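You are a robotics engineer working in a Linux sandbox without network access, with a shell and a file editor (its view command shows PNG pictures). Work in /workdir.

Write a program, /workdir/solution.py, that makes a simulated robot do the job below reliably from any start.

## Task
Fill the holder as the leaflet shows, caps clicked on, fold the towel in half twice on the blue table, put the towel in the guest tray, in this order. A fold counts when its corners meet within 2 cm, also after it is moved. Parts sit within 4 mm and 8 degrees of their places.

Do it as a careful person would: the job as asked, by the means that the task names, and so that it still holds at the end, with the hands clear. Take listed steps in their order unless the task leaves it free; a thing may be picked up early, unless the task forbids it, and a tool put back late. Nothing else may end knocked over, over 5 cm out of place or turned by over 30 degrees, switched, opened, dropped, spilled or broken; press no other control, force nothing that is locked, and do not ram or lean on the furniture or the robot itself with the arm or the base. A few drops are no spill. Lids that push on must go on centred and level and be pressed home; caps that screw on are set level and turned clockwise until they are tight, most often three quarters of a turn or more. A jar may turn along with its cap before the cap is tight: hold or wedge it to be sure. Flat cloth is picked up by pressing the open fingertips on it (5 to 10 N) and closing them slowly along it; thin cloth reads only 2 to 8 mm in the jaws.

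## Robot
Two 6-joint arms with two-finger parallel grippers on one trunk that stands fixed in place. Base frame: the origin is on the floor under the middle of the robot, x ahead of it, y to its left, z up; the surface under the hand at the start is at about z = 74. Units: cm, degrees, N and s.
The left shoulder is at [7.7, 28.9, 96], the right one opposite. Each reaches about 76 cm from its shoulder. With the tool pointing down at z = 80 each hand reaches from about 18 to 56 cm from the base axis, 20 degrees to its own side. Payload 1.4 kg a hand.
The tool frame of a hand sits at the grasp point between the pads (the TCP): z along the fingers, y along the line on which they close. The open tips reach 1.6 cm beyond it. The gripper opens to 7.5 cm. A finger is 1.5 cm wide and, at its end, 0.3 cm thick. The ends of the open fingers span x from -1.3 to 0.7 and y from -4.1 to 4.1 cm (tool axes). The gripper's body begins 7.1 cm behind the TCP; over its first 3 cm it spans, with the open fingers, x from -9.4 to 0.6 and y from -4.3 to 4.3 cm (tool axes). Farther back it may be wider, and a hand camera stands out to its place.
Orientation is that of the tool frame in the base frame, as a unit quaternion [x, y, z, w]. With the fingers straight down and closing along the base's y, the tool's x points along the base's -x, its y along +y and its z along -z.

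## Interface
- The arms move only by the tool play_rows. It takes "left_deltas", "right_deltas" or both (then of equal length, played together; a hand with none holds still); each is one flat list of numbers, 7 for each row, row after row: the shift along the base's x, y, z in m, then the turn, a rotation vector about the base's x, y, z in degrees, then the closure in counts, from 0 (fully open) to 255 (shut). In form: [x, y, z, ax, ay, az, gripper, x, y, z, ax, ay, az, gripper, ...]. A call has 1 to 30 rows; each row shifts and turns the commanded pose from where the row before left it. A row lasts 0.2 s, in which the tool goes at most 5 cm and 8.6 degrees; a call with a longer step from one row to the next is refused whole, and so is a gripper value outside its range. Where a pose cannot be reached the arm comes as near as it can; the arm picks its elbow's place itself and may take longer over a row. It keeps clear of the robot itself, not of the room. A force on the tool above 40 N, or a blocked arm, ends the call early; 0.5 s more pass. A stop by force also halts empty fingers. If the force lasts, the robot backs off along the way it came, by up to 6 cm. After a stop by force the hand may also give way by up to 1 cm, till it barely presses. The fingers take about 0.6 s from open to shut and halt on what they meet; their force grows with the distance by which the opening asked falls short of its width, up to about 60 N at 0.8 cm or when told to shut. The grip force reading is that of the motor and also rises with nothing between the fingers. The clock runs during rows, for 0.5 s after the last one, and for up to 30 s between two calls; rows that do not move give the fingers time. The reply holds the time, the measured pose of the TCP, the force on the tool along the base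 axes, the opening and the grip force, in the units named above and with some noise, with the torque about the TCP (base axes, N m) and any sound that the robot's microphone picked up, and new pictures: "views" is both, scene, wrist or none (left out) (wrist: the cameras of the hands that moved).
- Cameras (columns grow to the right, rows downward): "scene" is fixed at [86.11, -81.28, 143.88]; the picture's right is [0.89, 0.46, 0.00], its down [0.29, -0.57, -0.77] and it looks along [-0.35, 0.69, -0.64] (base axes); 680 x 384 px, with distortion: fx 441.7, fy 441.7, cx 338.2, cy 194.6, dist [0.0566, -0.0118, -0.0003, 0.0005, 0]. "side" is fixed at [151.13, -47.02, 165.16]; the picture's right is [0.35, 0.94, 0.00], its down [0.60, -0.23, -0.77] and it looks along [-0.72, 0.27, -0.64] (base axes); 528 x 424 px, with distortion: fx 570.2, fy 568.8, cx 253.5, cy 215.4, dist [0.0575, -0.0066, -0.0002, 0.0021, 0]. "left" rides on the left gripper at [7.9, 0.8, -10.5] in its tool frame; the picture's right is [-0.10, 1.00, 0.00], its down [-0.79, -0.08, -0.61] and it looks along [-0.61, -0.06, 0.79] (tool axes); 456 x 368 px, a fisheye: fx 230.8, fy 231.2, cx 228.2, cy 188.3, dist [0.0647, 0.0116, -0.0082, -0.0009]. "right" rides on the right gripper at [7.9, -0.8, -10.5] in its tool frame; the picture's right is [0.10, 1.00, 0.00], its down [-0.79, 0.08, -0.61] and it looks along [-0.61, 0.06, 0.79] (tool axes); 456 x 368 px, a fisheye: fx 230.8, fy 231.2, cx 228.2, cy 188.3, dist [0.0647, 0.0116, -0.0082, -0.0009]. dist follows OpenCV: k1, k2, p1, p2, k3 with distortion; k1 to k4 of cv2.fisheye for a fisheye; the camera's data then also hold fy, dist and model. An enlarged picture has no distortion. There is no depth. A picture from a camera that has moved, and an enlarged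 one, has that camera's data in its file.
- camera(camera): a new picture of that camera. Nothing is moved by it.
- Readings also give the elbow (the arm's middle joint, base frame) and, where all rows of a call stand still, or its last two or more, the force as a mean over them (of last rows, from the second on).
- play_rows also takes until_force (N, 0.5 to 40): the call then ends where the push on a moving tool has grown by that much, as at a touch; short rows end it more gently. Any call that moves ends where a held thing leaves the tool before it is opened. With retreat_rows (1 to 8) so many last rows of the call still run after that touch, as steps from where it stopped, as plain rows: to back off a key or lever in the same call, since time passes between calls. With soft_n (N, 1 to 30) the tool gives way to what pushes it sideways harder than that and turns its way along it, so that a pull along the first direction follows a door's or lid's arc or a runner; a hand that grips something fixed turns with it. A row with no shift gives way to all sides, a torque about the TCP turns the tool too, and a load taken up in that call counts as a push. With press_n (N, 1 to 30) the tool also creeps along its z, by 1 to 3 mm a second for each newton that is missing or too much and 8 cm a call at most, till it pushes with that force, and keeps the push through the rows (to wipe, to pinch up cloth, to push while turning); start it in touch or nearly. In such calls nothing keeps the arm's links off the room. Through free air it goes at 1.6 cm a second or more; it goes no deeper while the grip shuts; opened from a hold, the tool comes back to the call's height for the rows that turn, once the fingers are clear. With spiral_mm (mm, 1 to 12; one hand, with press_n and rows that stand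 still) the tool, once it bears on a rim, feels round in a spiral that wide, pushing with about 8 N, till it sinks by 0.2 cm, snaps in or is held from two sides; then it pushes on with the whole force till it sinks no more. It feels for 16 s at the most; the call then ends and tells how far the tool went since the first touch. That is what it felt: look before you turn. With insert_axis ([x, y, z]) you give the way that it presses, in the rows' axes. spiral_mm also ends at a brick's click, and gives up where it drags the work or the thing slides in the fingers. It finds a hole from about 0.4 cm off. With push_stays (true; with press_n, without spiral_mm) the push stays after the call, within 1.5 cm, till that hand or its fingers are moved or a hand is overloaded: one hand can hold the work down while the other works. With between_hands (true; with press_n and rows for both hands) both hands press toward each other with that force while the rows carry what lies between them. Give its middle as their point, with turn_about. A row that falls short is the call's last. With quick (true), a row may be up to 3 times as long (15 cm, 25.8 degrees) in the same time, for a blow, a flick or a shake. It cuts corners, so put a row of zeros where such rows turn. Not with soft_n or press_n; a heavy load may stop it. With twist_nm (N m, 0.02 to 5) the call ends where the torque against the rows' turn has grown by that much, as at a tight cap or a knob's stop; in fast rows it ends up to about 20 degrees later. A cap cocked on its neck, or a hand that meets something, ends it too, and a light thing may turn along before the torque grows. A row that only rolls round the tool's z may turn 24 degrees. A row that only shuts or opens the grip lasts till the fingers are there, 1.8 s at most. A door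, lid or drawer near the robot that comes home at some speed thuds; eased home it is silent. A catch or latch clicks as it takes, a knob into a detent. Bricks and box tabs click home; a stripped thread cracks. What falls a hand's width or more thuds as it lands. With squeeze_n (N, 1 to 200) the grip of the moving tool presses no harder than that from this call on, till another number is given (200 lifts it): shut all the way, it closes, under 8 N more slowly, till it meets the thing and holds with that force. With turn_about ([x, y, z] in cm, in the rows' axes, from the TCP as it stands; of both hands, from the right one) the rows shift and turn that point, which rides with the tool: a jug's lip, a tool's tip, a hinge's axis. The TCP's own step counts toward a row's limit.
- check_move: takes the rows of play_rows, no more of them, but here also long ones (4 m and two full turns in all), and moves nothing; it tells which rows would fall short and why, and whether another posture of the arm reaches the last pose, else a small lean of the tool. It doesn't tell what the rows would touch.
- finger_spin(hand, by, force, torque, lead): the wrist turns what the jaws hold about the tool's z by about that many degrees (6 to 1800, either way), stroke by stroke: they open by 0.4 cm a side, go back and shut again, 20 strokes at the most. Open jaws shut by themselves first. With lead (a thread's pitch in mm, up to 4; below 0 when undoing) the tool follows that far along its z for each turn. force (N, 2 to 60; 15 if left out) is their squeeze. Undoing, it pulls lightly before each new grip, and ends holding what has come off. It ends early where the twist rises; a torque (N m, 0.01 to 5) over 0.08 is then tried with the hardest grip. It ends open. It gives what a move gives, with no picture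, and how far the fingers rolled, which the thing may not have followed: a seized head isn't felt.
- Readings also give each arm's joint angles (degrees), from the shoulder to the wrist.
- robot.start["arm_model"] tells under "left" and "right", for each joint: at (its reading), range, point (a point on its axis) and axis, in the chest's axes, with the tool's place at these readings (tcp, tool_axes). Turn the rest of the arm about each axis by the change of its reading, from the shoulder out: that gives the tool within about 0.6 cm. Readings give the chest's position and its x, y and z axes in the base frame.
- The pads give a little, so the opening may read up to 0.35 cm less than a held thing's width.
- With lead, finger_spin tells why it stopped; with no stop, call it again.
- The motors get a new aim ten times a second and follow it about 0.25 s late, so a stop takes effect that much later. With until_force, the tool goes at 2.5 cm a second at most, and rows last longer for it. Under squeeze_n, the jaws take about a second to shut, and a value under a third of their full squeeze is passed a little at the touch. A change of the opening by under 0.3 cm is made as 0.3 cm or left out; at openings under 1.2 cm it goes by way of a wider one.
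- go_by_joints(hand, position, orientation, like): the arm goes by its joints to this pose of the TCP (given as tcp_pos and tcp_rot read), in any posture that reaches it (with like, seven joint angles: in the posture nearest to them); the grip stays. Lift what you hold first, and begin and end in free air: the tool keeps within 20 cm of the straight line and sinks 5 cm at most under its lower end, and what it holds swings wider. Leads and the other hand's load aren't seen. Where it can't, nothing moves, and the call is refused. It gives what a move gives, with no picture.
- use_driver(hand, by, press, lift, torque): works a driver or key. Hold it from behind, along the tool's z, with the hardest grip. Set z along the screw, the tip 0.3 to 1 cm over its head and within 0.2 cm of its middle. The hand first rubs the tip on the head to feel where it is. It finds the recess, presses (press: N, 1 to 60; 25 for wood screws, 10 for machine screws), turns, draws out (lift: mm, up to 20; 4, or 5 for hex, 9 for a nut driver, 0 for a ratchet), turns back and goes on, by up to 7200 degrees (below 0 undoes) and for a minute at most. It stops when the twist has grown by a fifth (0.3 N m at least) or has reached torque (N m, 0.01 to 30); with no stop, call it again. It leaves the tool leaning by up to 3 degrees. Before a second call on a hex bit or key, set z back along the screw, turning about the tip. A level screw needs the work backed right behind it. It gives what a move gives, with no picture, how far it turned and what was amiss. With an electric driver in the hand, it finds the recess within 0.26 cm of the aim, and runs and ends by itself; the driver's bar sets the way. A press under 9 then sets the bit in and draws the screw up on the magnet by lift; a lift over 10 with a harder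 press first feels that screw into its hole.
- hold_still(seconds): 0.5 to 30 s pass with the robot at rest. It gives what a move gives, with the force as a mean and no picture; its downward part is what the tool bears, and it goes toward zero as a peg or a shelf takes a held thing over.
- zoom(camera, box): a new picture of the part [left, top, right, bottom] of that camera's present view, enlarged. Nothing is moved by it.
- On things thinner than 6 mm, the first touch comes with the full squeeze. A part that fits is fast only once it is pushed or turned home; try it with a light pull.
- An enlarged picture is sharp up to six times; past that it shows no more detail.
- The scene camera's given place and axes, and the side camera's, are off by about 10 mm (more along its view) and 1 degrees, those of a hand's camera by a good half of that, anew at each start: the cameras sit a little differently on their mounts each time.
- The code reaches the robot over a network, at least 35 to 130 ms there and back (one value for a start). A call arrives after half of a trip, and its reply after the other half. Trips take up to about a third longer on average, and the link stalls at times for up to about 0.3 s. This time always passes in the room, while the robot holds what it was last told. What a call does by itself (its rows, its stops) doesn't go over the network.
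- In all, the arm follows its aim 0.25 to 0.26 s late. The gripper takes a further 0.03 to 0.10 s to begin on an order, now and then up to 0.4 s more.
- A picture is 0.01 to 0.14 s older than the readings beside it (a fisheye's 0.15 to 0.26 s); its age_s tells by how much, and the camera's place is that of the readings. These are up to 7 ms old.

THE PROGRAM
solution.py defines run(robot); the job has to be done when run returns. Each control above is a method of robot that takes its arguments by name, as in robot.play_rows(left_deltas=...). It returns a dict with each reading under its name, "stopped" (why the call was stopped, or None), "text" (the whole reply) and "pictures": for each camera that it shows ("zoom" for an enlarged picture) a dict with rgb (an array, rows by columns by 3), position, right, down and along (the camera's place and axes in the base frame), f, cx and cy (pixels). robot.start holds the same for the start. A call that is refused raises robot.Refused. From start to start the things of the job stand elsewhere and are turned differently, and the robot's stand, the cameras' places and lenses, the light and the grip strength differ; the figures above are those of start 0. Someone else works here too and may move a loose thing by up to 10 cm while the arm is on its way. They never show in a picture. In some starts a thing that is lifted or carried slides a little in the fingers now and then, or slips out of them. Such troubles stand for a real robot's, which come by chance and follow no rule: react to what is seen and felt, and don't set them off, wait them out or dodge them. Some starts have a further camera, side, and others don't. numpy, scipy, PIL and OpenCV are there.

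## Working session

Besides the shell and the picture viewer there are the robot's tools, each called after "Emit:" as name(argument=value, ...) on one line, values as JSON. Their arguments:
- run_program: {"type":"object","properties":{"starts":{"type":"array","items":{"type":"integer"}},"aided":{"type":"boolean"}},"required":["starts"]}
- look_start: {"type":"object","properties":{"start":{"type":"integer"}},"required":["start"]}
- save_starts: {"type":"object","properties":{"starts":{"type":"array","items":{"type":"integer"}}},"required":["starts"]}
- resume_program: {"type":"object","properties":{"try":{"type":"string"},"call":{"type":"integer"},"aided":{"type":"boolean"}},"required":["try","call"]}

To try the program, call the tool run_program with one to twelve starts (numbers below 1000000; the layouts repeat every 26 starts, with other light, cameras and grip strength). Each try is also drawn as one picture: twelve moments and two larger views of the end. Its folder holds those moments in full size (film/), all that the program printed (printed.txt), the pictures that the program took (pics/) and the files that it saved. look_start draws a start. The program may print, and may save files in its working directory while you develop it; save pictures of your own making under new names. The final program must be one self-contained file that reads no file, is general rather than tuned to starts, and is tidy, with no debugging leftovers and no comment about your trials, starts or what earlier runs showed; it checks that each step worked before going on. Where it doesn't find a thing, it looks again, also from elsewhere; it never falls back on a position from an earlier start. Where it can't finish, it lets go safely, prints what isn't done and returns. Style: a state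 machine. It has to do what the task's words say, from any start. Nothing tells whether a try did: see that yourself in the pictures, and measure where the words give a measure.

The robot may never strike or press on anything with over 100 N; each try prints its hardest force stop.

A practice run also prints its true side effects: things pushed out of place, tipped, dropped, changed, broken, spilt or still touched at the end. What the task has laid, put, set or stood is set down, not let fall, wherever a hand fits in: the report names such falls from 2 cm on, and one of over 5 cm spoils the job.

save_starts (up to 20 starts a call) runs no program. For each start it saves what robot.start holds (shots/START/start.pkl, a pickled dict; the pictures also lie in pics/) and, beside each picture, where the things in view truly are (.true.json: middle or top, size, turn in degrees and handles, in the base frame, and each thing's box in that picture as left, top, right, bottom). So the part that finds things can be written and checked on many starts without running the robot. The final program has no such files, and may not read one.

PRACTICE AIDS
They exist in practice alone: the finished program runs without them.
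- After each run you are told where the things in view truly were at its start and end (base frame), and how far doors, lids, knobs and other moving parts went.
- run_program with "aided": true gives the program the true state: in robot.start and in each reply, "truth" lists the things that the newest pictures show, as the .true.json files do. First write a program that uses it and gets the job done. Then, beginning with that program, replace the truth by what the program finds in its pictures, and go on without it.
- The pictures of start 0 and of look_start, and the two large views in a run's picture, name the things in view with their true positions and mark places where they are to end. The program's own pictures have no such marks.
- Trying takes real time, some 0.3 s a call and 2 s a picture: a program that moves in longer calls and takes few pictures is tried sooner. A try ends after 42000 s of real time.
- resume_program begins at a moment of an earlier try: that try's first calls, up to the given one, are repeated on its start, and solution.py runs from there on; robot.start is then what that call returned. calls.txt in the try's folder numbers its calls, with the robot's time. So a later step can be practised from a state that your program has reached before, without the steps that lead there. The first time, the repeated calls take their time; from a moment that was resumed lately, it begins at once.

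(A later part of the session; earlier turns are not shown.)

```bash
cd /workdir && sed -n 58,178p src/d_scene.py; sed -n 266,494p src/d_scene.py; sed -n 170,241p src/b_vision.py; sed -n 286,375p src/b_vision.py
```

```text
    return gap


class Thing:
    """A bottle or a cap that rests on the table or, once seated, stands in the holder."""

    def __init__(self, kind, mark, support, attitude):
        self.kind, self.mark, self.support, self.attitude = kind, mark, support, attitude
        self.seated = self.capped = self.perched = False
        self.failures = self.checks = self.votes = 0

    @property
    def oriented(self):
        """Whether it is clear which end is which: a fallen cap or shaker must have shown one."""
        return self.votes > 0 or self.attitude != 90 or self.kind not in (CAP, PURPLE)

    @property
    def plain(self):
        """Whether its pose is sure enough for it to be taken straight to its place."""
        return self.oriented and not self.perched

    @property
    def urgency(self):
        """What has fallen onto something goes first, and the far end of the holder is filled before the near one."""
        return 80 * self.perched + 6 * self.kind - 5 * self.failures

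    @property
    def z(self):
        return SEAT_Z if self.seated else TABLE_Z

    @property
    def local(self):
        """Its pose in the axes of its landmark."""
        return resting(self.kind, UP * self.z, 0, self.attitude)

    @property
    def offset(self):
        """The point of its landmark by which it is followed."""
        return carry(self.local, 6.2 * UP if self.seated else middle_of(self.kind))

    @property
    def size(self):
        """Radius and height of a post that encloses it."""
        if self.attitude == 90:
            return (1.5, 2.5) if self.kind == CAP else (3.8, 3.2)
        return (1.25, 1.7) if self.kind == CAP else (1.6, 8.0 if self.capped else 7.2)

    @property
    def shape(self):
        if not self.seated:
            return shape_of(self.kind)
        body = (((1.6, 3.8),) + (SHAKER if self.kind == PURPLE else BODY)[2:], (self.kind,), 4.0)
        top = (tuple((r, z + 6.2) for r, z in LID) if self.capped else NECK, (WHITE,), -1)
        return [body] if self.kind == PURPLE else [body, top]


class Scene:
    """Keeps track of the holder, the bottles and the caps in every picture that is taken."""

    def __init__(self):
        self.calibration = Calibration()
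        self.things = []
        self.holder_mark = None
        self.holder_support = 0.0
        self.blues = {}
        self.table = self.leaflet = self.tray = None
        self.heap = np.zeros((0, 3))
        self.cells = grid(np.arange(0, 85, 2.5), np.arange(-55, 85, 2.5), [TABLE_Z])
        self.searched = np.zeros(len(self.cells), bool)
        self.sought, self.last_known, self.into_shade = BOTTLES + (CAP,), {}, False

    @property
    def holder(self):
        return self.calibration.landmark(self.holder_mark)

    def hole(self, kind):
        return at_height(carry(self.holder, HOLES[kind]), SEAT_Z)

    def foot(self, thing):
        x, y, _, lift = self.calibration.values[thing.mark]
        return np.array([x, y, thing.z + lift])

    def heading(self, thing):
        return self.calibration.plan(thing.mark)[2]

    def pose(self, thing):
        return self.calibration.landmark(thing.mark, 0) @ thing.local

    def known(self, thing):
        """Whether a thing has been seen well enough to be gripped."""
        height_known = self.calibration.covariance[thing.mark[3], thing.mark[3]] < 0.3 ** 2
        return thing.support > 1.2 and height_known and (thing.oriented or thing.checks >= 4)

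    def loose(self, kind):
        """The things of a kind that rest on the table and have been seen well, best first."""
        things = [thing for thing in self.things if thing.kind == kind and not thing.seated and self.known(thing)]
        return sorted(things, key=lambda thing: -thing.support)[:4 if kind == CAP else 1]

    def seated(self, kind):
        return next((thing for thing in self.things if thing.kind == kind and thing.seated), None)

    def add(self, kind, foot, support, sigma=30.0, heading=0.0, attitude=0, lift=None):
        if attitude == -90:
            heading, attitude = heading + 180, 90
        thing = Thing(kind, self.calibration.add_landmark(*foot[:2], heading, sigma, 10, lift), support, attitude)
        thing.perched = lift is not None
        self.things.append(thing)
        return thing

    def renew(self, thing, foot, sigma, turned=0.0):
        thing.mark = self.calibration.add_landmark(*foot[:2], self.heading(thing) + turned, sigma, 10, thing.mark[3])

    def reverse(self, thing):
        """The thing's ends have been mistaken for each other."""
        if thing.attitude == 90:
            self.renew(thing, self.foot(thing), 0.3, 180)
        else:
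            thing.attitude = 180 - thing.attitude
        thing.votes = 1

    def renew_holder(self, plan=None, sigma=0.25):
        return moved and self.find_tray(views, place(self.tray), 14)

    def view(self, camera, picture, angles=None):
        view = View(picture, self.blues.get(camera), self.into_shade)
        self.blues.setdefault(camera, view.blue)
        self.calibration.add_shot(camera, view, angles)
        return view

    def observe(self, view, covers=()):
        """Takes in a picture. The covers are outlines of what the hands hold."""
        sightings = [sighting for kind in self.sought
                     for sighting in detect(view, kind, kind in self.last_known, self.may_perch)
                     if not any(inside(hull, sighting.pixel[None], 2)[0] for hull in covers)]
        self.lock_on(view, sightings)
        seen = self.track(view, covers)
        if self.holder_mark is None or self.holder_gone(view):
            self.search_holder(view)
        for thing in seen:
            if thing.votes < 0 and not thing.seated:
                self.reverse(thing)
        self.forget_missing(view, seen)
        self.forget_mistaken(view, sightings)
        self.add_new(view, sightings)
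        if view.camera in HANDS:
            near = norm(self.cells - view.eye) < 42
            self.searched |= near & (view.label_at(self.cells) == TABLE) & (view.label_at(self.cells + UP) == TABLE)
        return seen

    def lose(self, thing, point):
        """A thing is no longer where it was."""
        if thing in self.things:
            self.things.remove(thing)
        self.search_anew(thing.kind, point)

    def take(self, thing):
        """A thing is in a hand. There is only one of each bottle, so all that was taken for it is gone too."""
        self.things.remove(thing)
        self.into_shade = False
        if thing.kind != CAP:
            self.things = [other for other in self.things if other.kind != thing.kind]
            self.last_known.pop(thing.kind, None)

    def search_anew(self, kind, point):
        self.last_known[kind] = at_height(point, TABLE_Z)
        self.searched &= norm(self.cells - self.last_known[kind]) > 22

    def doubtful(self, kind):
        """The best sighting of a missing thing, if it is worth another look."""
        return max((thing for thing in self.things if thing.kind == kind and not thing.seated and not self.known(thing)
                    and thing.checks < 1.5 + 2 * thing.support), key=lambda thing: thing.support, default=None)

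    def place_to_search(self, kind):
        """The nearest part of the table that has not yet been seen bare."""
        usual = carry(self.holder, [-18, -16, 0])
        cells = self.cells + UP
        free = ~self.searched & (self.inset(cells) > 1) & (self.gap(cells) > 1) & (self.heap_gap(cells) > 0.5)
        free &= (carry(inverse(self.holder), cells)[:, 1] < 25) & (body_gap(cells + 7 * UP) > -2.5)
        if not free.any():
            return None
        crowd = np.array([len(near) for near in cKDTree(cells[free]).query_ball_point(cells[free], 6)])
        best = cells[free][np.argmin(norm(cells[free] - self.last_known.get(kind, usual)) - 0.5 * crowd)]
        self.searched |= norm(cells - best) < 4
        return best

    def sigma(self, view, mark, offset):
        return np.sqrt(np.trace(self.calibration.doubt(view, mark, offset)))

    def unmistakable(self, view, thing):
        """Caps are all alike: they can be told apart only where the camera's pose is well known."""
        return thing.kind != CAP or self.sigma(view, thing.mark, thing.offset) < 1.0

    def candidates(self, view, sighting):
        """The known things that a sighting could be."""
        ray, matches = view.ray(sighting.pixel), []
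        for thing in self.things:
            if thing.kind == sighting.kind and thing.attitude % 180 == sighting.attitude:
                line = carry(self.pose(thing), middle_of(thing.kind)) - view.eye
                miss = line - ray * norm(line)
                doubt = self.calibration.doubt(view, thing.mark, thing.offset) + 0.3 ** 2 * np.eye(3)
                if miss @ np.linalg.solve(doubt, miss) < 14:
                    matches.append(thing)
        return matches

    def lock_on(self, view, sightings):
        """While the camera's pose is in doubt, bottles, holder and caps settle it roughly in turn."""
        calibration, count = self.calibration, len(self.calibration.bearings)
        for kinds in (BOTTLES, (), (CAP,)):
            before = len(calibration.bearings)
            for sighting in sightings:
                matches = self.candidates(view, sighting) if sighting.kind in kinds else []
                for thing in matches if len(matches) == 1 else []:
                    if not thing.seated and self.sigma(view, thing.mark, thing.offset) > 0.25 and self.unmistakable(view, thing):
                        spread = 3 * sighting.quality * np.eye(2)
                        calibration.add_bearing(view, thing.mark, thing.offset, sighting.point(view), spread)
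            if not kinds and self.holder_mark is not None:
                self.lock_on_holder(view)
            if len(calibration.bearings) > before:
                calibration.solve(4)
                calibration.aim(view)
        del calibration.bearings[count:]

    def lock_on_holder(self, view):
        sigma = self.sigma(view, self.holder_mark, UP * HOLDER_TOP)
        if sigma > 0.25:
            x, y, yaw = self.calibration.plan(self.holder_mark)
            reach, swing = min(2 + 4 * sigma, 14), min(8 + 2 * round(sigma), 18)
            plan, score = match_plan([view], HOLDER_TOP, HOLDER_PLAN, (x, y), reach, yaw + np.arange(-swing, swing + 1, 2), 0.35)
            if score > 0.55:
                for hole in HOLES[::4]:
                    self.calibration.add_bearing(view, self.holder_mark, hole + UP * HOLDER_TOP,
                                                 carry(flat_pose(*plan, HOLDER_TOP), hole), np.eye(2))

    def fit_things(self, view, covers):
        hulls = {thing: hulls_of(view, thing.shape, self.pose(thing))
                 for thing in self.things if thing.support > 1.2}
        fits = []
        for thing in self.things:
            foot = self.foot(thing)
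            in_view = view.label_at(at_height(foot, thing.offset[2])) != UNSEEN and norm(foot - view.eye) > 5
            if not in_view or not self.unmistakable(view, thing):
                continue
            nearer = [hull for other in hulls if norm(self.foot(other) - view.eye) < norm(foot - view.eye)
                      for hull in hulls[other]]
            pose, quality, spread = spot(view, thing.shape, self.pose(thing), 0.6, nearer + list(covers))
            firmness = np.linalg.eigvalsh(spread)[0]
            if firmness > 2.5 and quality > (0.3 if thing.seated else 0.36 if firmness > 5.5 else 0.6):
                thing.votes = min(thing.votes + end_vote(view, thing.kind, pose), 2)
                for along in (-2, 2) if thing.attitude == 90 else (0,):
                    offset = thing.offset + (along, 0, 0)
                    fits.append((thing, offset, carry(pose @ inverse(thing.local), offset), spread))
        if self.holder_mark is not None:
            covers = list(covers) + [hull for parts in hulls.values() for hull in parts]
            for kind in BOTTLES:
                centre = at_height(self.hole(kind), HOLDER_TOP)
                if view.scale(centre) * unit(view.eye - centre)[2] > 2.2:
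                    pose, quality, spread = spot(view, [(RING, RING_COLOURS[kind], -1)], shift(centre), 0.6, covers)
                    if quality > 0.65 and np.linalg.eigvalsh(spread)[0] > 3:
                        fits.append((None, HOLES[kind] + UP * HOLDER_TOP, place(pose), spread))
        return fits

    def track(self, view, covers):
        """Fits each known outline where it is expected. What has shifted gets a new landmark."""
        calibration, count = self.calibration, len(self.calibration.bearings)
        fits = [(thing, offset, view.project(point), spread)
                for thing, offset, point, spread in self.fit_things(view, covers)]
        for second_go in (False, True):
            del calibration.bearings[count:]
            for thing, offset, pixel, spread in fits:
                mark = thing.mark if thing else self.holder_mark
                point = view.eye + view.ray(pixel) * norm(carry(calibration.landmark(mark, 0), offset) - view.eye)
                calibration.add_bearing(view, mark, offset, point, spread)
            calibration.solve()
            calibration.aim(view)
            if second_go or not self.renew_shifted(view, fits):
                break
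        seen = list(dict.fromkeys(fit[0] for fit in fits if fit[0]))
        for thing in seen:
            thing.support += 0.8
        self.holder_support += sum(fit[0] is None for fit in fits)
        return seen

    def renew_shifted(self, view, fits):
        rings_off, renewed = [], False
        for thing, offset, pixel, spread in fits:
            point = carry(self.calibration.landmark(thing.mark if thing else self.holder_mark, 0), offset)
            off = norm(view.project(point) - pixel) > 1.5 + 0.22 * view.scale(point)
            if thing is None:
                rings_off.append(off)
            elif thing.seated and norm(self.foot(thing) - self.hole(thing.kind)) > 0.7:
                self.renew(thing, self.hole(thing.kind), 0.2)
                renewed = True
            elif off and np.linalg.eigvalsh(spread)[0] > 8:
                self.renew(thing, self.foot(thing), 0.25 if thing.seated else 1.0)
                renewed = True
        if sum(rings_off) > max(1, len(rings_off) / 2):
            self.renew_holder(sigma=1.0)
            renewed = True
        return renewed

    def share(self, view, thing, colours):
        """How much of a thing's core shows these colours."""
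        core = solid(shape_of(thing.kind)[0][0]) * 0.6 + middle_of(thing.kind) * 0.4
        return np.isin(view.label_at(carry(self.pose(thing), core)), colours).mean()

    def shows(self, view, thing):
        return thing in view.seen or self.share(view, thing, shape_of(thing.kind)[0][1]) > 0.9

    def absent(self, views, bottle):
        """Whether the pictures show the place of a seated bottle's shoulder without its colour."""
        foot = self.foot(bottle)
        labels = np.array([view.label_at(foot + 5.6 * UP + 1.3 * CIRCLE) for view in views])
        return np.sum(labels < DARK) > 30 and np.sum(labels == bottle.kind) < 3

    def forget_missing(self, view, seen):
        for thing in list(self.things):
            if thing not in seen and not thing.seated:
                bare = self.share(view, thing, TABLE) > 0.6 and self.sigma(view, thing.mark, thing.offset) < 1.0
                if bare and thing.support > 1.2:
                    self.lose(thing, self.foot(thing))
                elif bare or (thing.support < 1.2 and self.fixture_gap(self.foot(thing) + UP) < 0):
                    self.things.remove(thing)

    def forget_mistaken(self, view, sightings):
        """From afar a cap that lies looks much like one that stands; a clear sighting from near settles it."""
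        for sighting in sightings:
            point = sighting.point(view)
            if sighting.kind == CAP and sighting.quality > 0.7 and view.scale(point) > 8:
                self.things = [thing for thing in self.things if thing.kind != CAP
                               or thing.attitude % 180 == sighting.attitude or norm((self.foot(thing) - point)[:2]) > 2]

    def add_new(self, view, sightings):
        for sighting in sightings:
            kind, point = sighting.kind, sighting.point(view)
            rivals = [thing for thing in self.things if kind in (CAP, thing.kind)
                      and (thing.support > 1.2 or thing.kind != kind or thing.attitude == sighting.attitude)]
            hulls = [hull for thing in rivals for hull in hulls_of(view, thing.shape, self.pose(thing))]
            perched = self.may_perch(kind, point)
            if self.holder_mark is not None and not perched:
                corners = grid(*np.outer(HOLDER_HALF, [-1, 1]), [0, 2.4])
                hulls.append(view.hull(carry(self.holder, corners)))
            if self.candidates(view, sighting) or any(inside(hull, sighting.pixel[None])[0] for hull in hulls):
                continue
            if self.leaflet is not None and leaflet_gap(self.leaflet, np.linspace(point, view.eye, 40)).min() < 0:
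                continue
            lift = self.calibration.add_unknowns([sighting.lift], [1.5]) if perched else None
            thing = self.add(kind, point, sighting.quality, 30.0, sighting.heading, sighting.attitude, lift)
            self.calibration.add_bearing(view, thing.mark, thing.offset, point, sighting.spread * sighting.quality)
        self.calibration.solve(1)



def resting(kind, foot, heading=0.0, attitude=0.0):
    """The pose of a thing over this point, tipped toward the heading by the attitude (0: it stands)."""
    middle, angle = middle_of(kind), np.radians(attitude)
    height = middle[2] * abs(np.cos(angle)) + width_of(kind) / 2 * abs(np.sin(angle))
    return raised(shift(foot), height) @ turn(2, heading) @ turn(1, attitude) @ shift(-middle)


def hulls_of(view, shape, pose):
    return [view.hull(carry(pose, solid(profile))) for profile, _, _ in shape]


def inside(polygon, pixels, margin=0.0):
    """Which pixels lie in a convex polygon that has been grown by the margin."""
    sides = np.roll(polygon, -1, 0) - polygon
    outward = unit(np.c_[sides[:, 1], -sides[:, 0]])
    return ((pixels[:, None] - polygon) * outward).sum(-1).max(1) < margin


def silhouette(view, profile, pose, count):
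    """Evenly spread points on a part's outline, in its own axes, and their normals in the picture."""
    points = solid(profile)
    pixels = view.project(carry(pose, points))
    start = cv2.convexHull(pixels.astype(np.float32), returnPoints=False)[:, 0]
    end = np.roll(start, -1)
    sides = pixels[end] - pixels[start]
    way = np.r_[0, np.cumsum(norm(sides) + 1e-9)]
    steps = (np.arange(count) + 0.5) / count * way[-1]
    k = np.searchsorted(way, steps) - 1
    share = ((steps - way[k]) / (way[k + 1] - way[k]))[:, None]
    return points[start[k]] * (1 - share) + points[end[k]] * share, unit(np.c_[sides[k, 1], -sides[k, 0]])


def find_edges(view, pixels, normals, reach, colours):
    """How far along each normal the given colours end, and how clear that edge is (0 to 1)."""
    step = max(0.5, reach / 14)
    width = max(2, round(2.5 / step))
    count = int(reach / step) + width + 3
    way = np.arange(-count, count + 1) * step
    lines = pixels[:, None] + normals[:, None] * way[:, None]
    labels = view.label(lines)
    kernel = np.r_[np.ones(width), 0, -np.ones(width)] / width
    drop, plain = (ndimage.correlate1d(np.isin(labels, some).astype(float), kernel, axis=1, mode='nearest')
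                   * (abs(way) <= reach) for some in (colours, colours[:1]))
    drop = np.where(drop.max(1, keepdims=True) > 0.7, drop, np.maximum(drop, plain))
    hidden = ndimage.correlate1d((labels >= DARK).astype(float), np.maximum(-kernel, 0), axis=1, mode='nearest')
    best = (drop * (1 - 0.4 * (way / reach) ** 2)).argmax(1)
    slope = norm(np.gradient(view.sample(view.image, lines), axis=1))
    offset = way[best]
    for _ in range(3):
        weight = slope ** 2 * np.exp(-0.5 * ((way - offset[:, None]) / max(1.5, step * 1.2)) ** 2) + 1e-9
        offset = weight @ way / weight.sum(1)
    row = np.arange(len(pixels))
    return offset, np.clip((drop[row, best] - 0.4) / 0.4, 0, 1) * (hidden[row, best] < 0.6)


def trace(view, shape, pose, reach, covers):
    """A thing's visible outline: its points, their normals, the measured pixels and their weights."""
    hulls, found = hulls_of(view, shape, pose), []
    for index, (profile, colours, floor) in enumerate(shape):
        points, normals = silhouette(view, profile, pose, 24 if index else 48)
        pixels = view.project(carry(pose, points))
        keep = points[:, 2] > floor
        for hull in list(covers) + hulls[index + 1:]:
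            keep &= ~inside(hull, pixels, 1.5)
        if keep.any():
            offset, weight = find_edges(view, pixels[keep], normals[keep], reach, colours)
            found.append((points[keep], normals[keep], pixels[keep] + normals[keep] * offset[:, None], weight))
    return [np.concatenate(column) for column in zip(*found)]




def end_vote(view, kind, pose):
    """Looks at the end that faces the camera: 1 if it suits this pose, -1 if it is the other end, else 0.

    The foot of a cap shows its dark bore, the top of the shaker its six holes, that of a bottle its neck.
    """
    top = (view.eye - place(pose)) @ pose[:3, 2] > 0
    centre, sense = middle_of(kind) * 2 * top, 1 if top else -1
    if kind not in (CAP, PURPLE):
        return sense * neck_shows(view, kind, carry(pose, UP * NECK[0][1] * top), sense * pose[:3, 2])
    sight = view.eye - carry(pose, centre)
    sharpness = sense * unit(sight) @ pose[:3, 2] * view.focal[0] / norm(sight)
    pixels = view.project(carry(pose, CIRCLE * np.array([0.4, 0.68, 0.8, 1.05])[:, None, None] + centre))
    if sharpness < (4 if kind == CAP else 6) or np.mean(view.label(pixels[3]) == kind) < 0.9:
        return 0
    light = np.log(view.sample(view.image, pixels).sum(-1) + 9)
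    if kind == CAP:
        bore = np.median(light[3]) - np.median(light[0])
        return sense * (int(abs(bore) < 0.1) - int(bore > 0.28))
    holes = abs(np.fft.rfft(light[1:3])[:, 6]).max() / 18
    return sense * (int(holes > 0.035) - int(holes < 0.02))


def best_match(view, kind, pose, reach):
    """Slides a thing's mask over the labels near its pose: the best pose and its score."""
    scale = view.scale(place(pose))
    hulls = hulls_of(view, shape_of(kind), pose)
    corners, zoom = np.concatenate(hulls), min(1, 5 / scale)
    rim = max(2, round(0.5 * scale * zoom))
    origin = corners.min(0) - (rim + 1) / zoom
    size = np.ceil((corners.max(0) - origin) * zoom + rim + 2).astype(int)
    if size.max() > 200 or size.min() < 5:
        return pose, -1.0
    masks = [cv2.fillConvexPoly(np.zeros(size[::-1], np.uint8), np.round((hull - origin) * zoom * 16).astype(np.int32),
                                1, shift=4) for hull in hulls]
    whole = np.max(masks, 0)
    inner = cv2.dilate(whole, np.ones((3, 3), np.uint8)) if rim > 2 else whole
    around = cv2.dilate(whole, cv2.getStructuringElement(cv2.MORPH_ELLIPSE, (2 * rim + 1,) * 2)) > inner
    span = int(reach * scale * zoom) + 1
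    window = np.stack(np.meshgrid(np.arange(-span, size[0] + span), np.arange(-span, size[1] + span)), -1)
    labels = view.label(window / zoom + origin)

    def cover(mask, values):
        table = np.array([values.get(colour, 0) for colour in range(UNSEEN + 1)], np.float32)
        return cv2.matchTemplate(table[labels], mask.astype(np.float32), cv2.TM_CCORR) / max(mask.sum(), 1)

    if kind == CAP:
        nearby = {WHITE: 1.2, YELLOW: 0.8, OTHER: 0.6, BROWN: 0.4, DARK: 0.3, UNSEEN: 0.3}
        score = cover(whole, {WHITE: 1}) - cover(around, {**dict.fromkeys(BOTTLES, 0.2), **nearby})
    else:
        body = masks[0] > masks[1] if len(masks) > 1 else whole
        shades = {kind: 1, WHITE: 0.8, DARK: 0.3, OTHER: 0.3, BROWN: 0.9 * (kind == ORANGE)}
        score = (np.minimum(cover(body, {kind: 2.5, BROWN: shades[BROWN]}), cover(body, shades))
                 - cover(around, {kind: 1.2, WHITE: 0.45, OTHER: 0.25, BROWN: 0.4}))
        if len(masks) > 1:
            score -= 0.25 * (1 - cover(masks[1], {WHITE: 1, OTHER: 0.7}))
    row, column = np.unravel_index(score.argmax(), score.shape)
    middle = carry(pose, middle_of(kind))
    moved = view.on_plane(view.project(middle) + np.array([column - span, row - span]) / zoom, middle[2])
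    return shift(moved - middle) @ pose, float(score[row, column])


class Sighting:
    """A thing found in a picture, refined from a rough pose with the score of its mask, and lifted toward the eye."""

    def __init__(self, view, kind, pose, score, lift):
        sight = view.eye - carry(pose, middle_of(kind))
        pose = shift(sight * lift / sight[2]) @ pose
        self.kind, self.lift, self.height = kind, lift, carry(pose, middle_of(kind))[2]
        pose, self.fit, self.spread = spot(view, shape_of(kind), pose, 0.5)
        self.pixel, self.quality = view.project(carry(pose, middle_of(kind))), self.fit * score
        self.heading, self.attitude = (azimuth(pose[:3, 2]), 90) if pose[2, 2] < 0.5 else (0, 0)

    def point(self, view):
        return view.on_plane(self.pixel, self.height)


def detect(view, kind, fallen, may_perch):
    """All things of a kind that stand on the table or, if they may have fallen, lie there or rest on something."""
    _, _, stats, centres = cv2.connectedComponentsWithStats((view.labels == kind).astype(np.uint8))
    found, reach = [], 1.2 if kind == CAP else 3
    for area, centre in zip(stats[1:, 4], centres[1:]):
        if area < 8 or view.ray(centre)[2] > -0.12:
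            continue
        point = view.on_plane(centre, TABLE_Z + middle_of(kind)[2])
        if norm(point[:2] - (25, 0)) > 85 or not 1.5 < area / view.scale(point) ** 2 < (14 if kind == CAP else 70):
            continue
        matches = [best_match(view, kind, shift(at_height(point, TABLE_Z)), reach)]
        if fallen and view.scale(point) * width_of(kind) > (16 if kind == CAP else 12):
```

```bash
cd /workdir && sed -n 1,215p src/j_job.py; cat dev.py; cat x13.py; cat build.py
```

```text
# ---------------------------------------------------------------------------------------------
# The state machine
# ---------------------------------------------------------------------------------------------

MOST_UNFOLDINGS = 110
MOST_TRIES = 4
MOST_TROUBLES = 35
MOST_PICKS = 60
SHORT_SEARCH, LONG_SEARCH = 12, 50


class Job:
    def __init__(self, robot):
        self.link = Link(robot)
        self.scene, self.arms = unknown_scene(self.link)
        self.way = self.missing = None
        self.troubles = self.searches = self.picks = self.shifts = self.folds = self.refolds = self.tries = 0
        self.towel = self.tips = self.top = self.ends = self.open_side = self.laid_at = None
        self.spread_site = self.fold_site = self.lane = None
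        self.unfoldings, self.let_go_at = [], []
        self.surveyed = False
        self.chance = np.random.default_rng(0)

    def survey(self):
        """Maps the table with all cameras and calibrates the arms on it."""
        scene, arms = self.scene, self.arms = unknown_scene(self.link)
        views = []
        for camera in self.link.fixed_cameras:
            views.append(scene.view(camera, self.link.picture(camera)))
            scene.observe(views[-1])
        views += [arm.look() for arm in arms]
        for ahead in grid([45], [0, 25, -25], [TABLE_Z]):
            views += look_with_either(arms, ahead, 0.3) if scene.holder_mark is None else []
        if scene.holder_mark is None:
            raise Trouble('the holder is not to be seen')
        scene.find_fixtures(views)
        for arm in arms[::-1]:
            arm.other.park()
            holder = place(scene.holder)
            things = np.mean([scene.foot(thing) for thing in scene.things if thing.support > 0.45] or [holder], 0)
            targets = [things, holder] if arm.hand == 'left' else [holder, carry(scene.holder, [20, -12, 0])]
            views += filter(None, (look_at(arm, target) for target in (targets + [(things + holder) / 2]) * 2))
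        scene.find_fixtures(views)
        if scene.table is None or scene.tray is None or len(scene.last_known) > 2:
            raise Trouble('the pictures give no clear map of the table')
        self.surveyed = True
        return 'choose'

    @property
    def wanted(self):
        """The kinds of bottle that are not yet in the holder, the far end first."""
        return [kind for kind in BOTTLES[::-1] if not self.scene.seated(kind)]

    @property
    def uncapped(self):
        return [bottle for bottle in map(self.scene.seated, BOTTLES[3::-1]) if bottle and not bottle.capped]

    def target(self, kind):
        """Where a thing of this kind goes next, and the bottle that a cap would go on."""
        if kind != CAP:
            return self.scene.hole(kind), None
        return self.scene.foot(self.uncapped[0]) + CAP_SEAT * UP, self.uncapped[0]

    def choose(self):
        """Bottles first, then caps. A thing that cannot soon be found or gripped waits till the rest is done."""
        scene, stages = self.scene, (self.wanted, [CAP] * bool(self.uncapped))
        if not any(stages):
            return 'inspect'
        if self.picks >= MOST_PICKS:
            return 'give_up'
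        self.missing = next((kind for kinds in stages for kind in kinds if not scene.loose(kind)), None)
        for kinds in stages:
            if self.missing in kinds and self.searches < SHORT_SEARCH:
                return 'search'
            ways = (plan_carry(self.arms, thing, *self.target(kind)) for kind in kinds for thing in scene.loose(kind))
            self.way = min(filter(None, ways), key=lambda way: way.cost - way.thing.urgency, default=None)
            if self.way:
                return 'pick'
        return 'work_free' if self.missing is None else 'search'

    def search(self):
        """Takes another look at a doubtful sighting, lengthwise if the thing lies, or else at unseen table."""
        scene, thing = self.scene, self.scene.doubtful(self.missing)
        self.searches += 1
        scene.into_shade |= self.missing == CAP and thing is None
        if self.searches > SHORT_SEARCH + 8 * bool(thing) and not self.shifts:
            return 'shift_towel'
        target = carry(scene.pose(thing), middle_of(thing.kind)) if thing else scene.place_to_search(self.missing)
        if target is None or self.searches > LONG_SEARCH:
            return 'give_up' if self.searches > SHORT_SEARCH else 'choose'
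        if thing:
            thing.checks += 1
        end_unclear = thing and not thing.oriented
        if not (end_unclear and look_with_either(self.arms, target, 1.0, CLOSE_VIEW, level(scene.heading(thing)))):
            look_with_either(self.arms, target, 1.0 if thing else 0.3)
        return 'choose'

    def work_free(self):
        """None of the things that are left can be gripped: one is drawn into the open, or the towel is taken away."""
        scene = self.scene
        thing = self.chance.choice([thing for kind in self.wanted + [CAP] for thing in scene.loose(kind)])
        strokes = [stroke for arm in self.arms for stroke in rake_strokes(arm, thing)]
        self.picks, self.searches = self.picks + 3, 0
        if self.shifts < 2 and scene.heap_gap(scene.foot(thing) + UP) < (3 if strokes else 7):
            return 'shift_towel'
        if strokes:
            rake(thing, *min(strokes, key=lambda stroke: stroke[0])[1:])
        else:
            scene.lose(thing, scene.foot(thing))
        return 'choose'

    def pick(self):
        self.picks, self.searches = self.picks + 1, 0
        self.way.thing.failures += 1
        pick_up(self.way)
        return 'put'

    def put(self):
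        if not self.way.final:
            set_down(self.way)
        elif self.way.thing.kind == CAP:
            press_cap(self.way, self.target(CAP)[1])
        else:
            seat_bottle(self.way)
        return 'choose'

    def recover(self):
        """After trouble: find out what the hands still hold, get clear of the work and look."""
        self.lay_towel_down()
        self.unfoldings.append('setback')
        for arm in self.arms:
            if arm.load and self.way.snapped:
                self.target(CAP)[1].capped = True
                let_go(arm)
            arm.rise()
            if arm.load and not arm.has_load:
                self.scene.lose(arm.load, load_foot(arm))
                arm.load = None
            if arm.load:
                return 'replan'
        return 'survey' if not self.surveyed else 'choose' if self.scene.sought else 'view_towel'

    def lay_towel_down(self):
        """A towel that is left hanging might slide off the table, so one hand lays it out as after a shake."""
        holding = [arm for arm in self.arms if holds_cloth(arm)]
        hangs = self.lane is not None and any(nip_of(arm)[2] > TABLE_Z + 14 for arm in holding)
        course = plan_rescue(holding, self.lane) if hangs else None
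        if course:
            course.arm.other.grip(4.2, 3)
            course.arm.other.park()
            sweep({course.arm: course.poses()})
            release([course.arm])
            self.laid_at, self.tries = self.lane.mean(0), MOST_TRIES
        elif any(map(pinching, self.arms)):
            put_down(list(filter(pinching, self.arms)))

    def replan(self):
        """The hand still holds its load: it tries once more, then sets the thing down to grip it anew."""
        way, arm = self.way, self.way.arm
        check_load(arm)
        target, bottle = self.target(arm.load.kind)
        held = {(arm, way.slant): (0, way.pick)}
        again = cheapest_carry(way.thing, held, target, grasp_options([arm], arm.load.kind, target, 1.0, [bottle]), True)
        if again is None or way.setbacks:
            again = relay([arm], way.thing, held) or relay([arm], way.thing, held, None, 90) or again
        if again is None:
            raise Trouble(f'there is no place for the {NAMES[arm.load.kind]}')
        self.way, again.setbacks = again, way.setbacks + 1
        return 'put'

    def look_at_towel(self):
        scene = self.scene
        scene.into_shade = False
        around = self.towel.middle if self.towel else scene.heap.mean(0) if len(scene.heap) else spot_towel(self.arms)
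        around, self.laid_at = at_height(around, TABLE_Z) if self.laid_at is None else self.laid_at, None
        self.towel = survey_towel(self.arms, around, 2 ** self.folds)
        return self.towel

    def best_tips(self):
        """The towel's tips, those first that are most like corners; chance keeps a vain try from repeating."""
        return sorted(self.tips, key=lambda tip: self.chance.normal(0, 0.1) + 0.5 * self.just_held(tip)
                      - tip.likeness - norm(tip.point - self.towel.middle) / 25)

    def just_held(self, tip):
        return any(norm((tip.point - nip)[:2]) < 8 for nip in self.let_go_at)

    @property
    def stuck(self):
        """Whether the last two tries have both ended in a setback."""
        return self.unfoldings[-3:].count('setback') > 1

    def shift_towel(self):
        """A thing that is nowhere to be seen may lie under the towel, and one beside it may be out of the fingers' reach."""
        scene, towel = self.scene, self.look_at_towel()
        self.tips = towel.tips()
        lanes = carry(sites(scene, 28, 16)[0], [(8, 9, 0), (8, -9, 0)])
        lanes = lanes[np.argsort(abs(norm(lanes.mean(1) - towel.middle) - 30) + abs(scene.inset(lanes) - 19).max(1))[:3]]
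        course = plan_shake(self.arms, self.best_tips(), lanes)
        if course is None:
            raise Trouble('no tip of the towel is within reach')
        shake_out(course, towel)
        self.shifts, self.laid_at = self.shifts + 1, lanes[0].mean(0)
        scene.find_heap(self.look_at_towel().views + fixed_views(self.link, scene))
        for kind in self.wanted + [CAP]:
            scene.search_anew(kind, towel.middle)
        return 'choose'

    def inspect(self):
        """Looks whether the holder is filled as it should be; from then on only the towel and the tray matter."""
        scene = self.scene
        views = [view for kind in (ORANGE, PINK) for view in look_with_either(self.arms, scene.hole(kind) + 4 * UP, 0.5)]
        for bottle in map(scene.seated, BOTTLES):
            if scene.absent(views, bottle):
                scene.lose(bottle, scene.foot(bottle))
                return 'choose'
# ---- development instrumentation only ----
import pickle as _pk, time as _tm, sys as _sys, os as _os, traceback as _tb, types as _ty, glob as _gl
np.set_printoptions(precision=2,suppress=True,linewidth=200,legacy='1.25')
_LOG=open('log.txt','w'); _T0=_tm.time(); _TR={'all':[],'n0':0}; _CALLS=[]
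def L(*a):
    print(*a,file=_LOG); _LOG.flush()
def ncall(): return _TR['n0']+len(_CALLS)
_call=Link.call
def _logged(self,control,**k):
    r=_call(self,control,**k); _CALLS.append((control,k,{a:({c:{x:y for x,y in d.items() if x!='rgb'} for c,d in b.items()} if a=='pictures' else b) for a,b in r.items()}))
    if r.get('truth'): _TR['all']=r['truth']
    n=ncall(); fn=[f.name for f in _tb.extract_stack()[-9:-1] if f.name not in('play','run','_logged','_logged2','<module>','g','<genexpr>','<listcomp>','work','w_')][-3:]
    if control=='play_rows':
        o={a:b for a,b in k.items() if 'deltas' not in a}; hs=[h for h in HANDS if h+'_deltas' in k]
        extra=[l[:90] for l in r['text'].split('\n') if any(w in l for w in('heard','short'))]
        L(n,'t%.0f'%r['time_s'],'>'.join(fn),len(k[hs[0]+'_deltas'])//7,o or '',*['%s %s F%s gap %s/%s'%(h[0],np.array(r[h+'_tcp_pos']),np.array(r[h+'_wrist_force']),r[h+'_finger_gap'],r[h+'_finger_force']) for h in hs],(r['stopped'] or '')[:75],*extra)
    else: L(n,control,*k.values(),'>'.join(fn))
    for c,p in (r.get('pictures') or {}).items():
        if p.get('rgb') is not None:
            _os.makedirs('my',exist_ok=True); cv2.imwrite('my/%03d_%s.png'%(n,c),p['rgb'][...,::-1])
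    return r
Link.call=_logged
def truth(name): return [t for t in _TR['all'] if name in t['name']]
def near(p,d=3.5): return [(t['name'][-12:],t['centre'],t['tilt']) for t in _TR['all'] if 'centre' in t and norm(np.array(t['centre'])-p)<d and 'tilt' in t]
def after(owner,name,note):
    f=getattr(owner,name) if owner else globals()[name]
    def w_(*a,**k):
        r=f(*a,**k); L('     ',name,*note(r,*a)); return r
    if owner: setattr(owner,name,w_)
    else: globals()[name]=w_
after(Arm,'approach',lambda r,arm,goal,*a:(difference(goal,arm.pose),))
after(None,'check_load',lambda q,arm:(place(arm.grasp),'foot',place(arm.pose@arm.grasp),near(place(arm.pose))))
def _snap(job,state):
    _sys.modules[__name__]=m=_ty.ModuleType(__name__); m.__dict__.update(globals())
    rb,job.link.robot=job.link.robot,None; pics=job.link.readings.pop('pictures',None)
    _os.makedirs('snap',exist_ok=True)
    for h,l in job.scene.calibration.lights.items():
        if len(l)>=12: l[:]=[None]*12
    try: _pk.dump((job,state,ncall()),open('snap/%03d.pkl'%ncall(),'wb'))
    except Exception as e: L('snap failed',repr(e))
    job.link.robot=rb
    if pics is not None: job.link.readings['pictures']=pics
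class _Un(_pk.Unpickler):
    def find_class(self,m,n): return globals()[n] if n in globals() and 'numpy' not in m and m!='builtins' else super().find_class(m,n)
def resumed(robot):
    robot.start.setdefault('pictures',{})
    p=[l for l in open('/workdir/resume.txt').read().split() if l.split('/')[0].split('_')[1]==_os.getcwd().split('/')[-1].split('_')[1]][-1]
    p,_,at=p.partition(':'); job,state,n=_Un(open('/workdir/runs/'+p,'rb')).load(); _TR['n0']=int(at or n)
    job.link.robot=robot; job.link.readings.update(robot.start); _TR['all']=robot.start.get('truth') or []
    fresh=Job(robot); job.troubles=0; job.surveyed=True; job.link.fixed_cameras=[c for c in('side','scene') if c in job.scene.blues]
    for old,new in ((job,fresh),(job.scene,fresh.scene),(job.link,fresh.link),*zip(job.arms,fresh.arms)):
        for k,v in vars(new).items(): old.__dict__.setdefault(k,v)
    for a in job.arms if at else (): a.command,a.closure,a.lag,a.drift=a.read_pose,255*(1-min(a.gap,7.5)/7.5),np.zeros(6),np.eye(4)
    return job,state
def _note(job,name,r):
    w=getattr(job,'way',None)
    if name.startswith('choose') and r=='pick': L('   way',NAMES[w.thing.kind],w.arm.hand,'slant',w.slant,w.pick,w.put,'cost %.1f'%w.cost,'final',w.final,'at',job.scene.foot(w.thing),'to',w.target)
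    if name in('survey','search'): L('   things',[(t.kind,job.scene.foot(t)[:2].round(1).tolist(),round(t.support,1)) for t in job.scene.things])
def _wrap(name):
    f=getattr(Job,name)
    def g(self):
        if _tm.time()-_T0>_CAP and name in('spread_out','search'): raise RuntimeError('time cap')
        L('==',name,'call',ncall(),'real %.0f'%(_tm.time()-_T0)); _snap(self,name)
        try: r=f(self)
        except Trouble as e: L('   TROUBLE',e); raise
        _note(self,name,r); return r
    setattr(Job,name,g)
for _n in getattr(Job,'STATES',('survey','choose_bottle','choose_cap','pick','put')): _wrap(_n)
def main(robot):
    job,state=resumed(robot) if robot.start.get('time_s',1)>0 else (Job(robot),'survey')
    job.work(state)
def run(robot):
    _pk.dump(dict(robot.start),open('start.pkl','wb'))
    try: main(robot)
    except Exception: L(_tb.format_exc()); print(_tb.format_exc().splitlines()[-1])
    finally: _pk.dump(_CALLS,open('calls.pkl','wb'))
for _k,_v in dict(votes=0,checks=0).items(): setattr(Thing,_k,_v)
# towel logging
def TC(): return np.array(_TR.get('towel',{'own_corners':np.zeros((4,3))})['own_corners'])
_logged0=Link.call
def _logged2(self,control,**k):
    r=_logged0(self,control,**k)
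    if truth('towel'): _TR['towel']=truth('towel')[0]
    return r
Link.call=_logged2
def tell(tag):
    c=TC(); D=lambda i,j:round(norm((c[i]-c[j])[:2]),1); L('  ##',tag,c.tolist(),'open',_TR.get('towel',{}).get('lies_open'),'d03,12',D(0,3),D(1,2),'01,23',D(0,1),D(2,3),'02,13',D(0,2),D(1,3))
def which(p):
    d=norm((TC()-p)[:,:2]); return 'c%d:%.1f'%(d.argmin(),d.min())
def local(corner,d=5): 
    c=carry(inverse(corner.pose),TC())*(1,corner.side,1); return {i:x.round(1).tolist() for i,x in enumerate(c) if norm(x[:2])<d}
def draw_towel(job):
    f=job.towel; c=f.middle; k=.16; ax=np.arange(-28,28,k); P=grid(ax+c[0],ax+c[1],[f.cells[0,0,2]]).reshape(len(ax),len(ax),3)[::-1,::-1]
    W=np.array([(v.label_at(P)<DARK)*norm(P-v.eye)**-12*1e20+1e-9 for v in f.views]); I=np.array([v.sample(v.image,v.project(P)) for v in f.views])
    im=((I*W[...,None]).sum(0)/W.sum(0)[...,None]).astype(np.uint8).copy(); px=lambda p:(int((28-p[1]+c[1])/k),int((28-p[0]+c[0])/k))
    for p in f.cells[f.mask&~ndimage.binary_erosion(f.mask)][::2]: cv2.circle(im,px(p),0,(0,255,0))
    for j,p in enumerate(TC()): cv2.circle(im,px(p),3,(255,0,0),-1); cv2.putText(im,str(j),px(p+[.6,-.6,0]),0,.5,(255,0,0),1)
    for t in job.tips if not job.folds else (): cv2.line(im,px(t.corner.point),px(carry(t.corner.pose,[0,-4*t.corner.side,0])),(0,255,255),2) if t.flat else cv2.line(im,px(t.point),px(t.point+4*t.likeness*level(t.outward)),(255,255,255),2)
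    cv2.putText(im,'%s:%d %s'%(_os.getcwd().split('start')[-1],ncall(),job.unfoldings[-1:]),(3,340),0,.55,(255,255,0),2); cv2.imwrite('t%03d.png'%ncall(),im[...,::-1])
_note0=_note
def _note(job,name,r):
    _note0(job,name,r)
    if name=='view_towel':
        f=job.towel; tell('view area %.0f views %d -> %s'%(f.area,len(f.views),r)); draw_towel(job)
        if job.open_side is not None and (job.folds or job.refolds>_TR.get('rf',0)): _TR['rf']=job.refolds; L('  ## box',np.round(f.box(job.open_side)[1:],1),'tray',round(job.scene.within_tray(f.points).min(),1))
        if not job.folds: L('  ## tips',[(which(t.point),round(t.corner.score,2),round(float(t.fill),2),round(t.striped,1)) for t in job.tips])
after(None,'stretch',lambda r,arms:('##',round(r,1),'z',TC()[:,2]))
def keep(name,c,v): _sys.modules[__name__].__dict__.update(globals()); _pk.dump((name,c,v,TC()),open('snap/look%03d.pkl'%ncall(),'wb'))
_look=Arm.look
def _look2(self): _TR['view']=v=_look(self); return v
Arm.look=_look2
after(None,'sight_corner',lambda r,arm,c,n,*a:('##',arm.hand,'score %.2f'%r.score,'moved',difference(c.pose,r.pose)[[0,1,5]].round(1),local(r),keep('sight%d'%n,r,_TR['view']) or ''))
_take_hold=take_hold
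def take_hold(*P):
    n=ncall(); _take_hold(*P)
    for p in P:
        arm,h=p.arm,p.corner.hem(p.facing)
        L('      nip_hem ## op',p.grip.opening,arm.hand,'calls',ncall()-n,'gap',arm.gap,arm.reading('finger_force'),'stray',p.stray[:2].round(1),'nip',(carry(inverse(h.pose),nip_of(arm))*(1,h.side,1)).round(1),'tilt',round(np.degrees(np.arcsin(arm.pose[:3,2]@h.pose[:3,0]))),'side',h.side,local(h,8))
after(None,'release',lambda r,arms,*a:(tell('released') or '',))
_fitted=Corner.fitted
def _fit2(self,views,layers=1,reach=2.5,swing=12):
    r=_fitted(self,views,layers,reach,swing)
    if 'fold_lengthwise' in [f.name for f in _tb.extract_stack()[-3:]]: L('      lower ## score %.2f'%r.score,'moved',difference(self.pose,r.pose)[[0,1,5]].round(1),local(r))
    return r
Corner.fitted=_fit2
_sweep=sweep
def stage(): return next((f.name for f in _tb.extract_stack()[::-1] if f.name in('fold_lengthwise','fold_across','stow','cycle')),None)
def film(arm,c,half):
    for cam in [x for x in ('side','scene') if x in arm.scene.blues and _os.path.exists('/workdir/FILM')][:1]:
        v=_TR[cam]=_TR.get(cam) or View(arm.link.call('camera',camera=cam)['pictures'][cam])
        px=v.project(c); s=half*v.scale(c); box=np.clip(np.r_[px-s,px+s],0,np.r_[v.size,v.size])
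        if min(box[2:]-box[:2])>20: cv2.imwrite('o%04d_%s_%s.png'%(ncall(),stage()[-4:],cam[:2]),arm.link.call('zoom',camera=cam,box=[int(b) for b in box])['pictures']['zoom']['rgb'][...,::-1])
def sweep(paths,speed=3.0,held=True):
    arm=next(iter(paths)); st=stage()
    if st and nip_of(arm)[2]<TABLE_Z+3 and held: film(arm,nip_of(arm),11)
    _sweep(paths,speed,held)
    if st:
        c=np.mean([nip_of(a) for a in paths],0); h=c[2]-TABLE_Z; film(arm,c-h/2*UP,26 if len(paths)>1 else 11+h/3)
def _slim(v): return {k:(x.astype(np.uint8) if k=='image' else x) for k,x in vars(v).items()}
View.__getstate__=_slim
# fold diagnostics
_release=release
def release(arms,opening=3.0,ways_out=None):
    fr=_sys._getframe(1); name,V=fr.f_code.co_name,fr.f_locals
    refs={'fold_lengthwise':lambda:V['seen'],'fold_across':lambda:[V['end']]}.get(name,lambda:[])()
    for arm,c in zip(arms,refs): L('      laid ##',arm.hand,'nip',(carry(inverse(c.pose),nip_of(arm))*(1,c.side,1)).round(1),'lean',round(np.degrees(np.arcsin(-c.side*arm.pose[:3,2]@c.pose[:3,1]))),local(c))
    _release(arms,opening,ways_out)
    for arm,c in zip(arms,refs):
        v=arm.look(); L('      after ##',local(c)); keep(name,c,v)
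_START=int(_os.getcwd().split('start')[-1]) if 'start' in _os.getcwd() else 0
_CAP=1700
Job.inspect=lambda self:print('holder done')
import glob,sys
src='\n\n\n'.join(open(f).read().strip() for f in sorted(glob.glob('/workdir/src/[a-z]_*.py')))+'\n'
open('/workdir/core.py','w').write(src)
if len(sys.argv)>1:
    extra=''.join('\n'+open('/workdir/'+f).read() for f in sys.argv[1:] if f!='final')
    open('/workdir/solution.py','w').write(src+extra)
```

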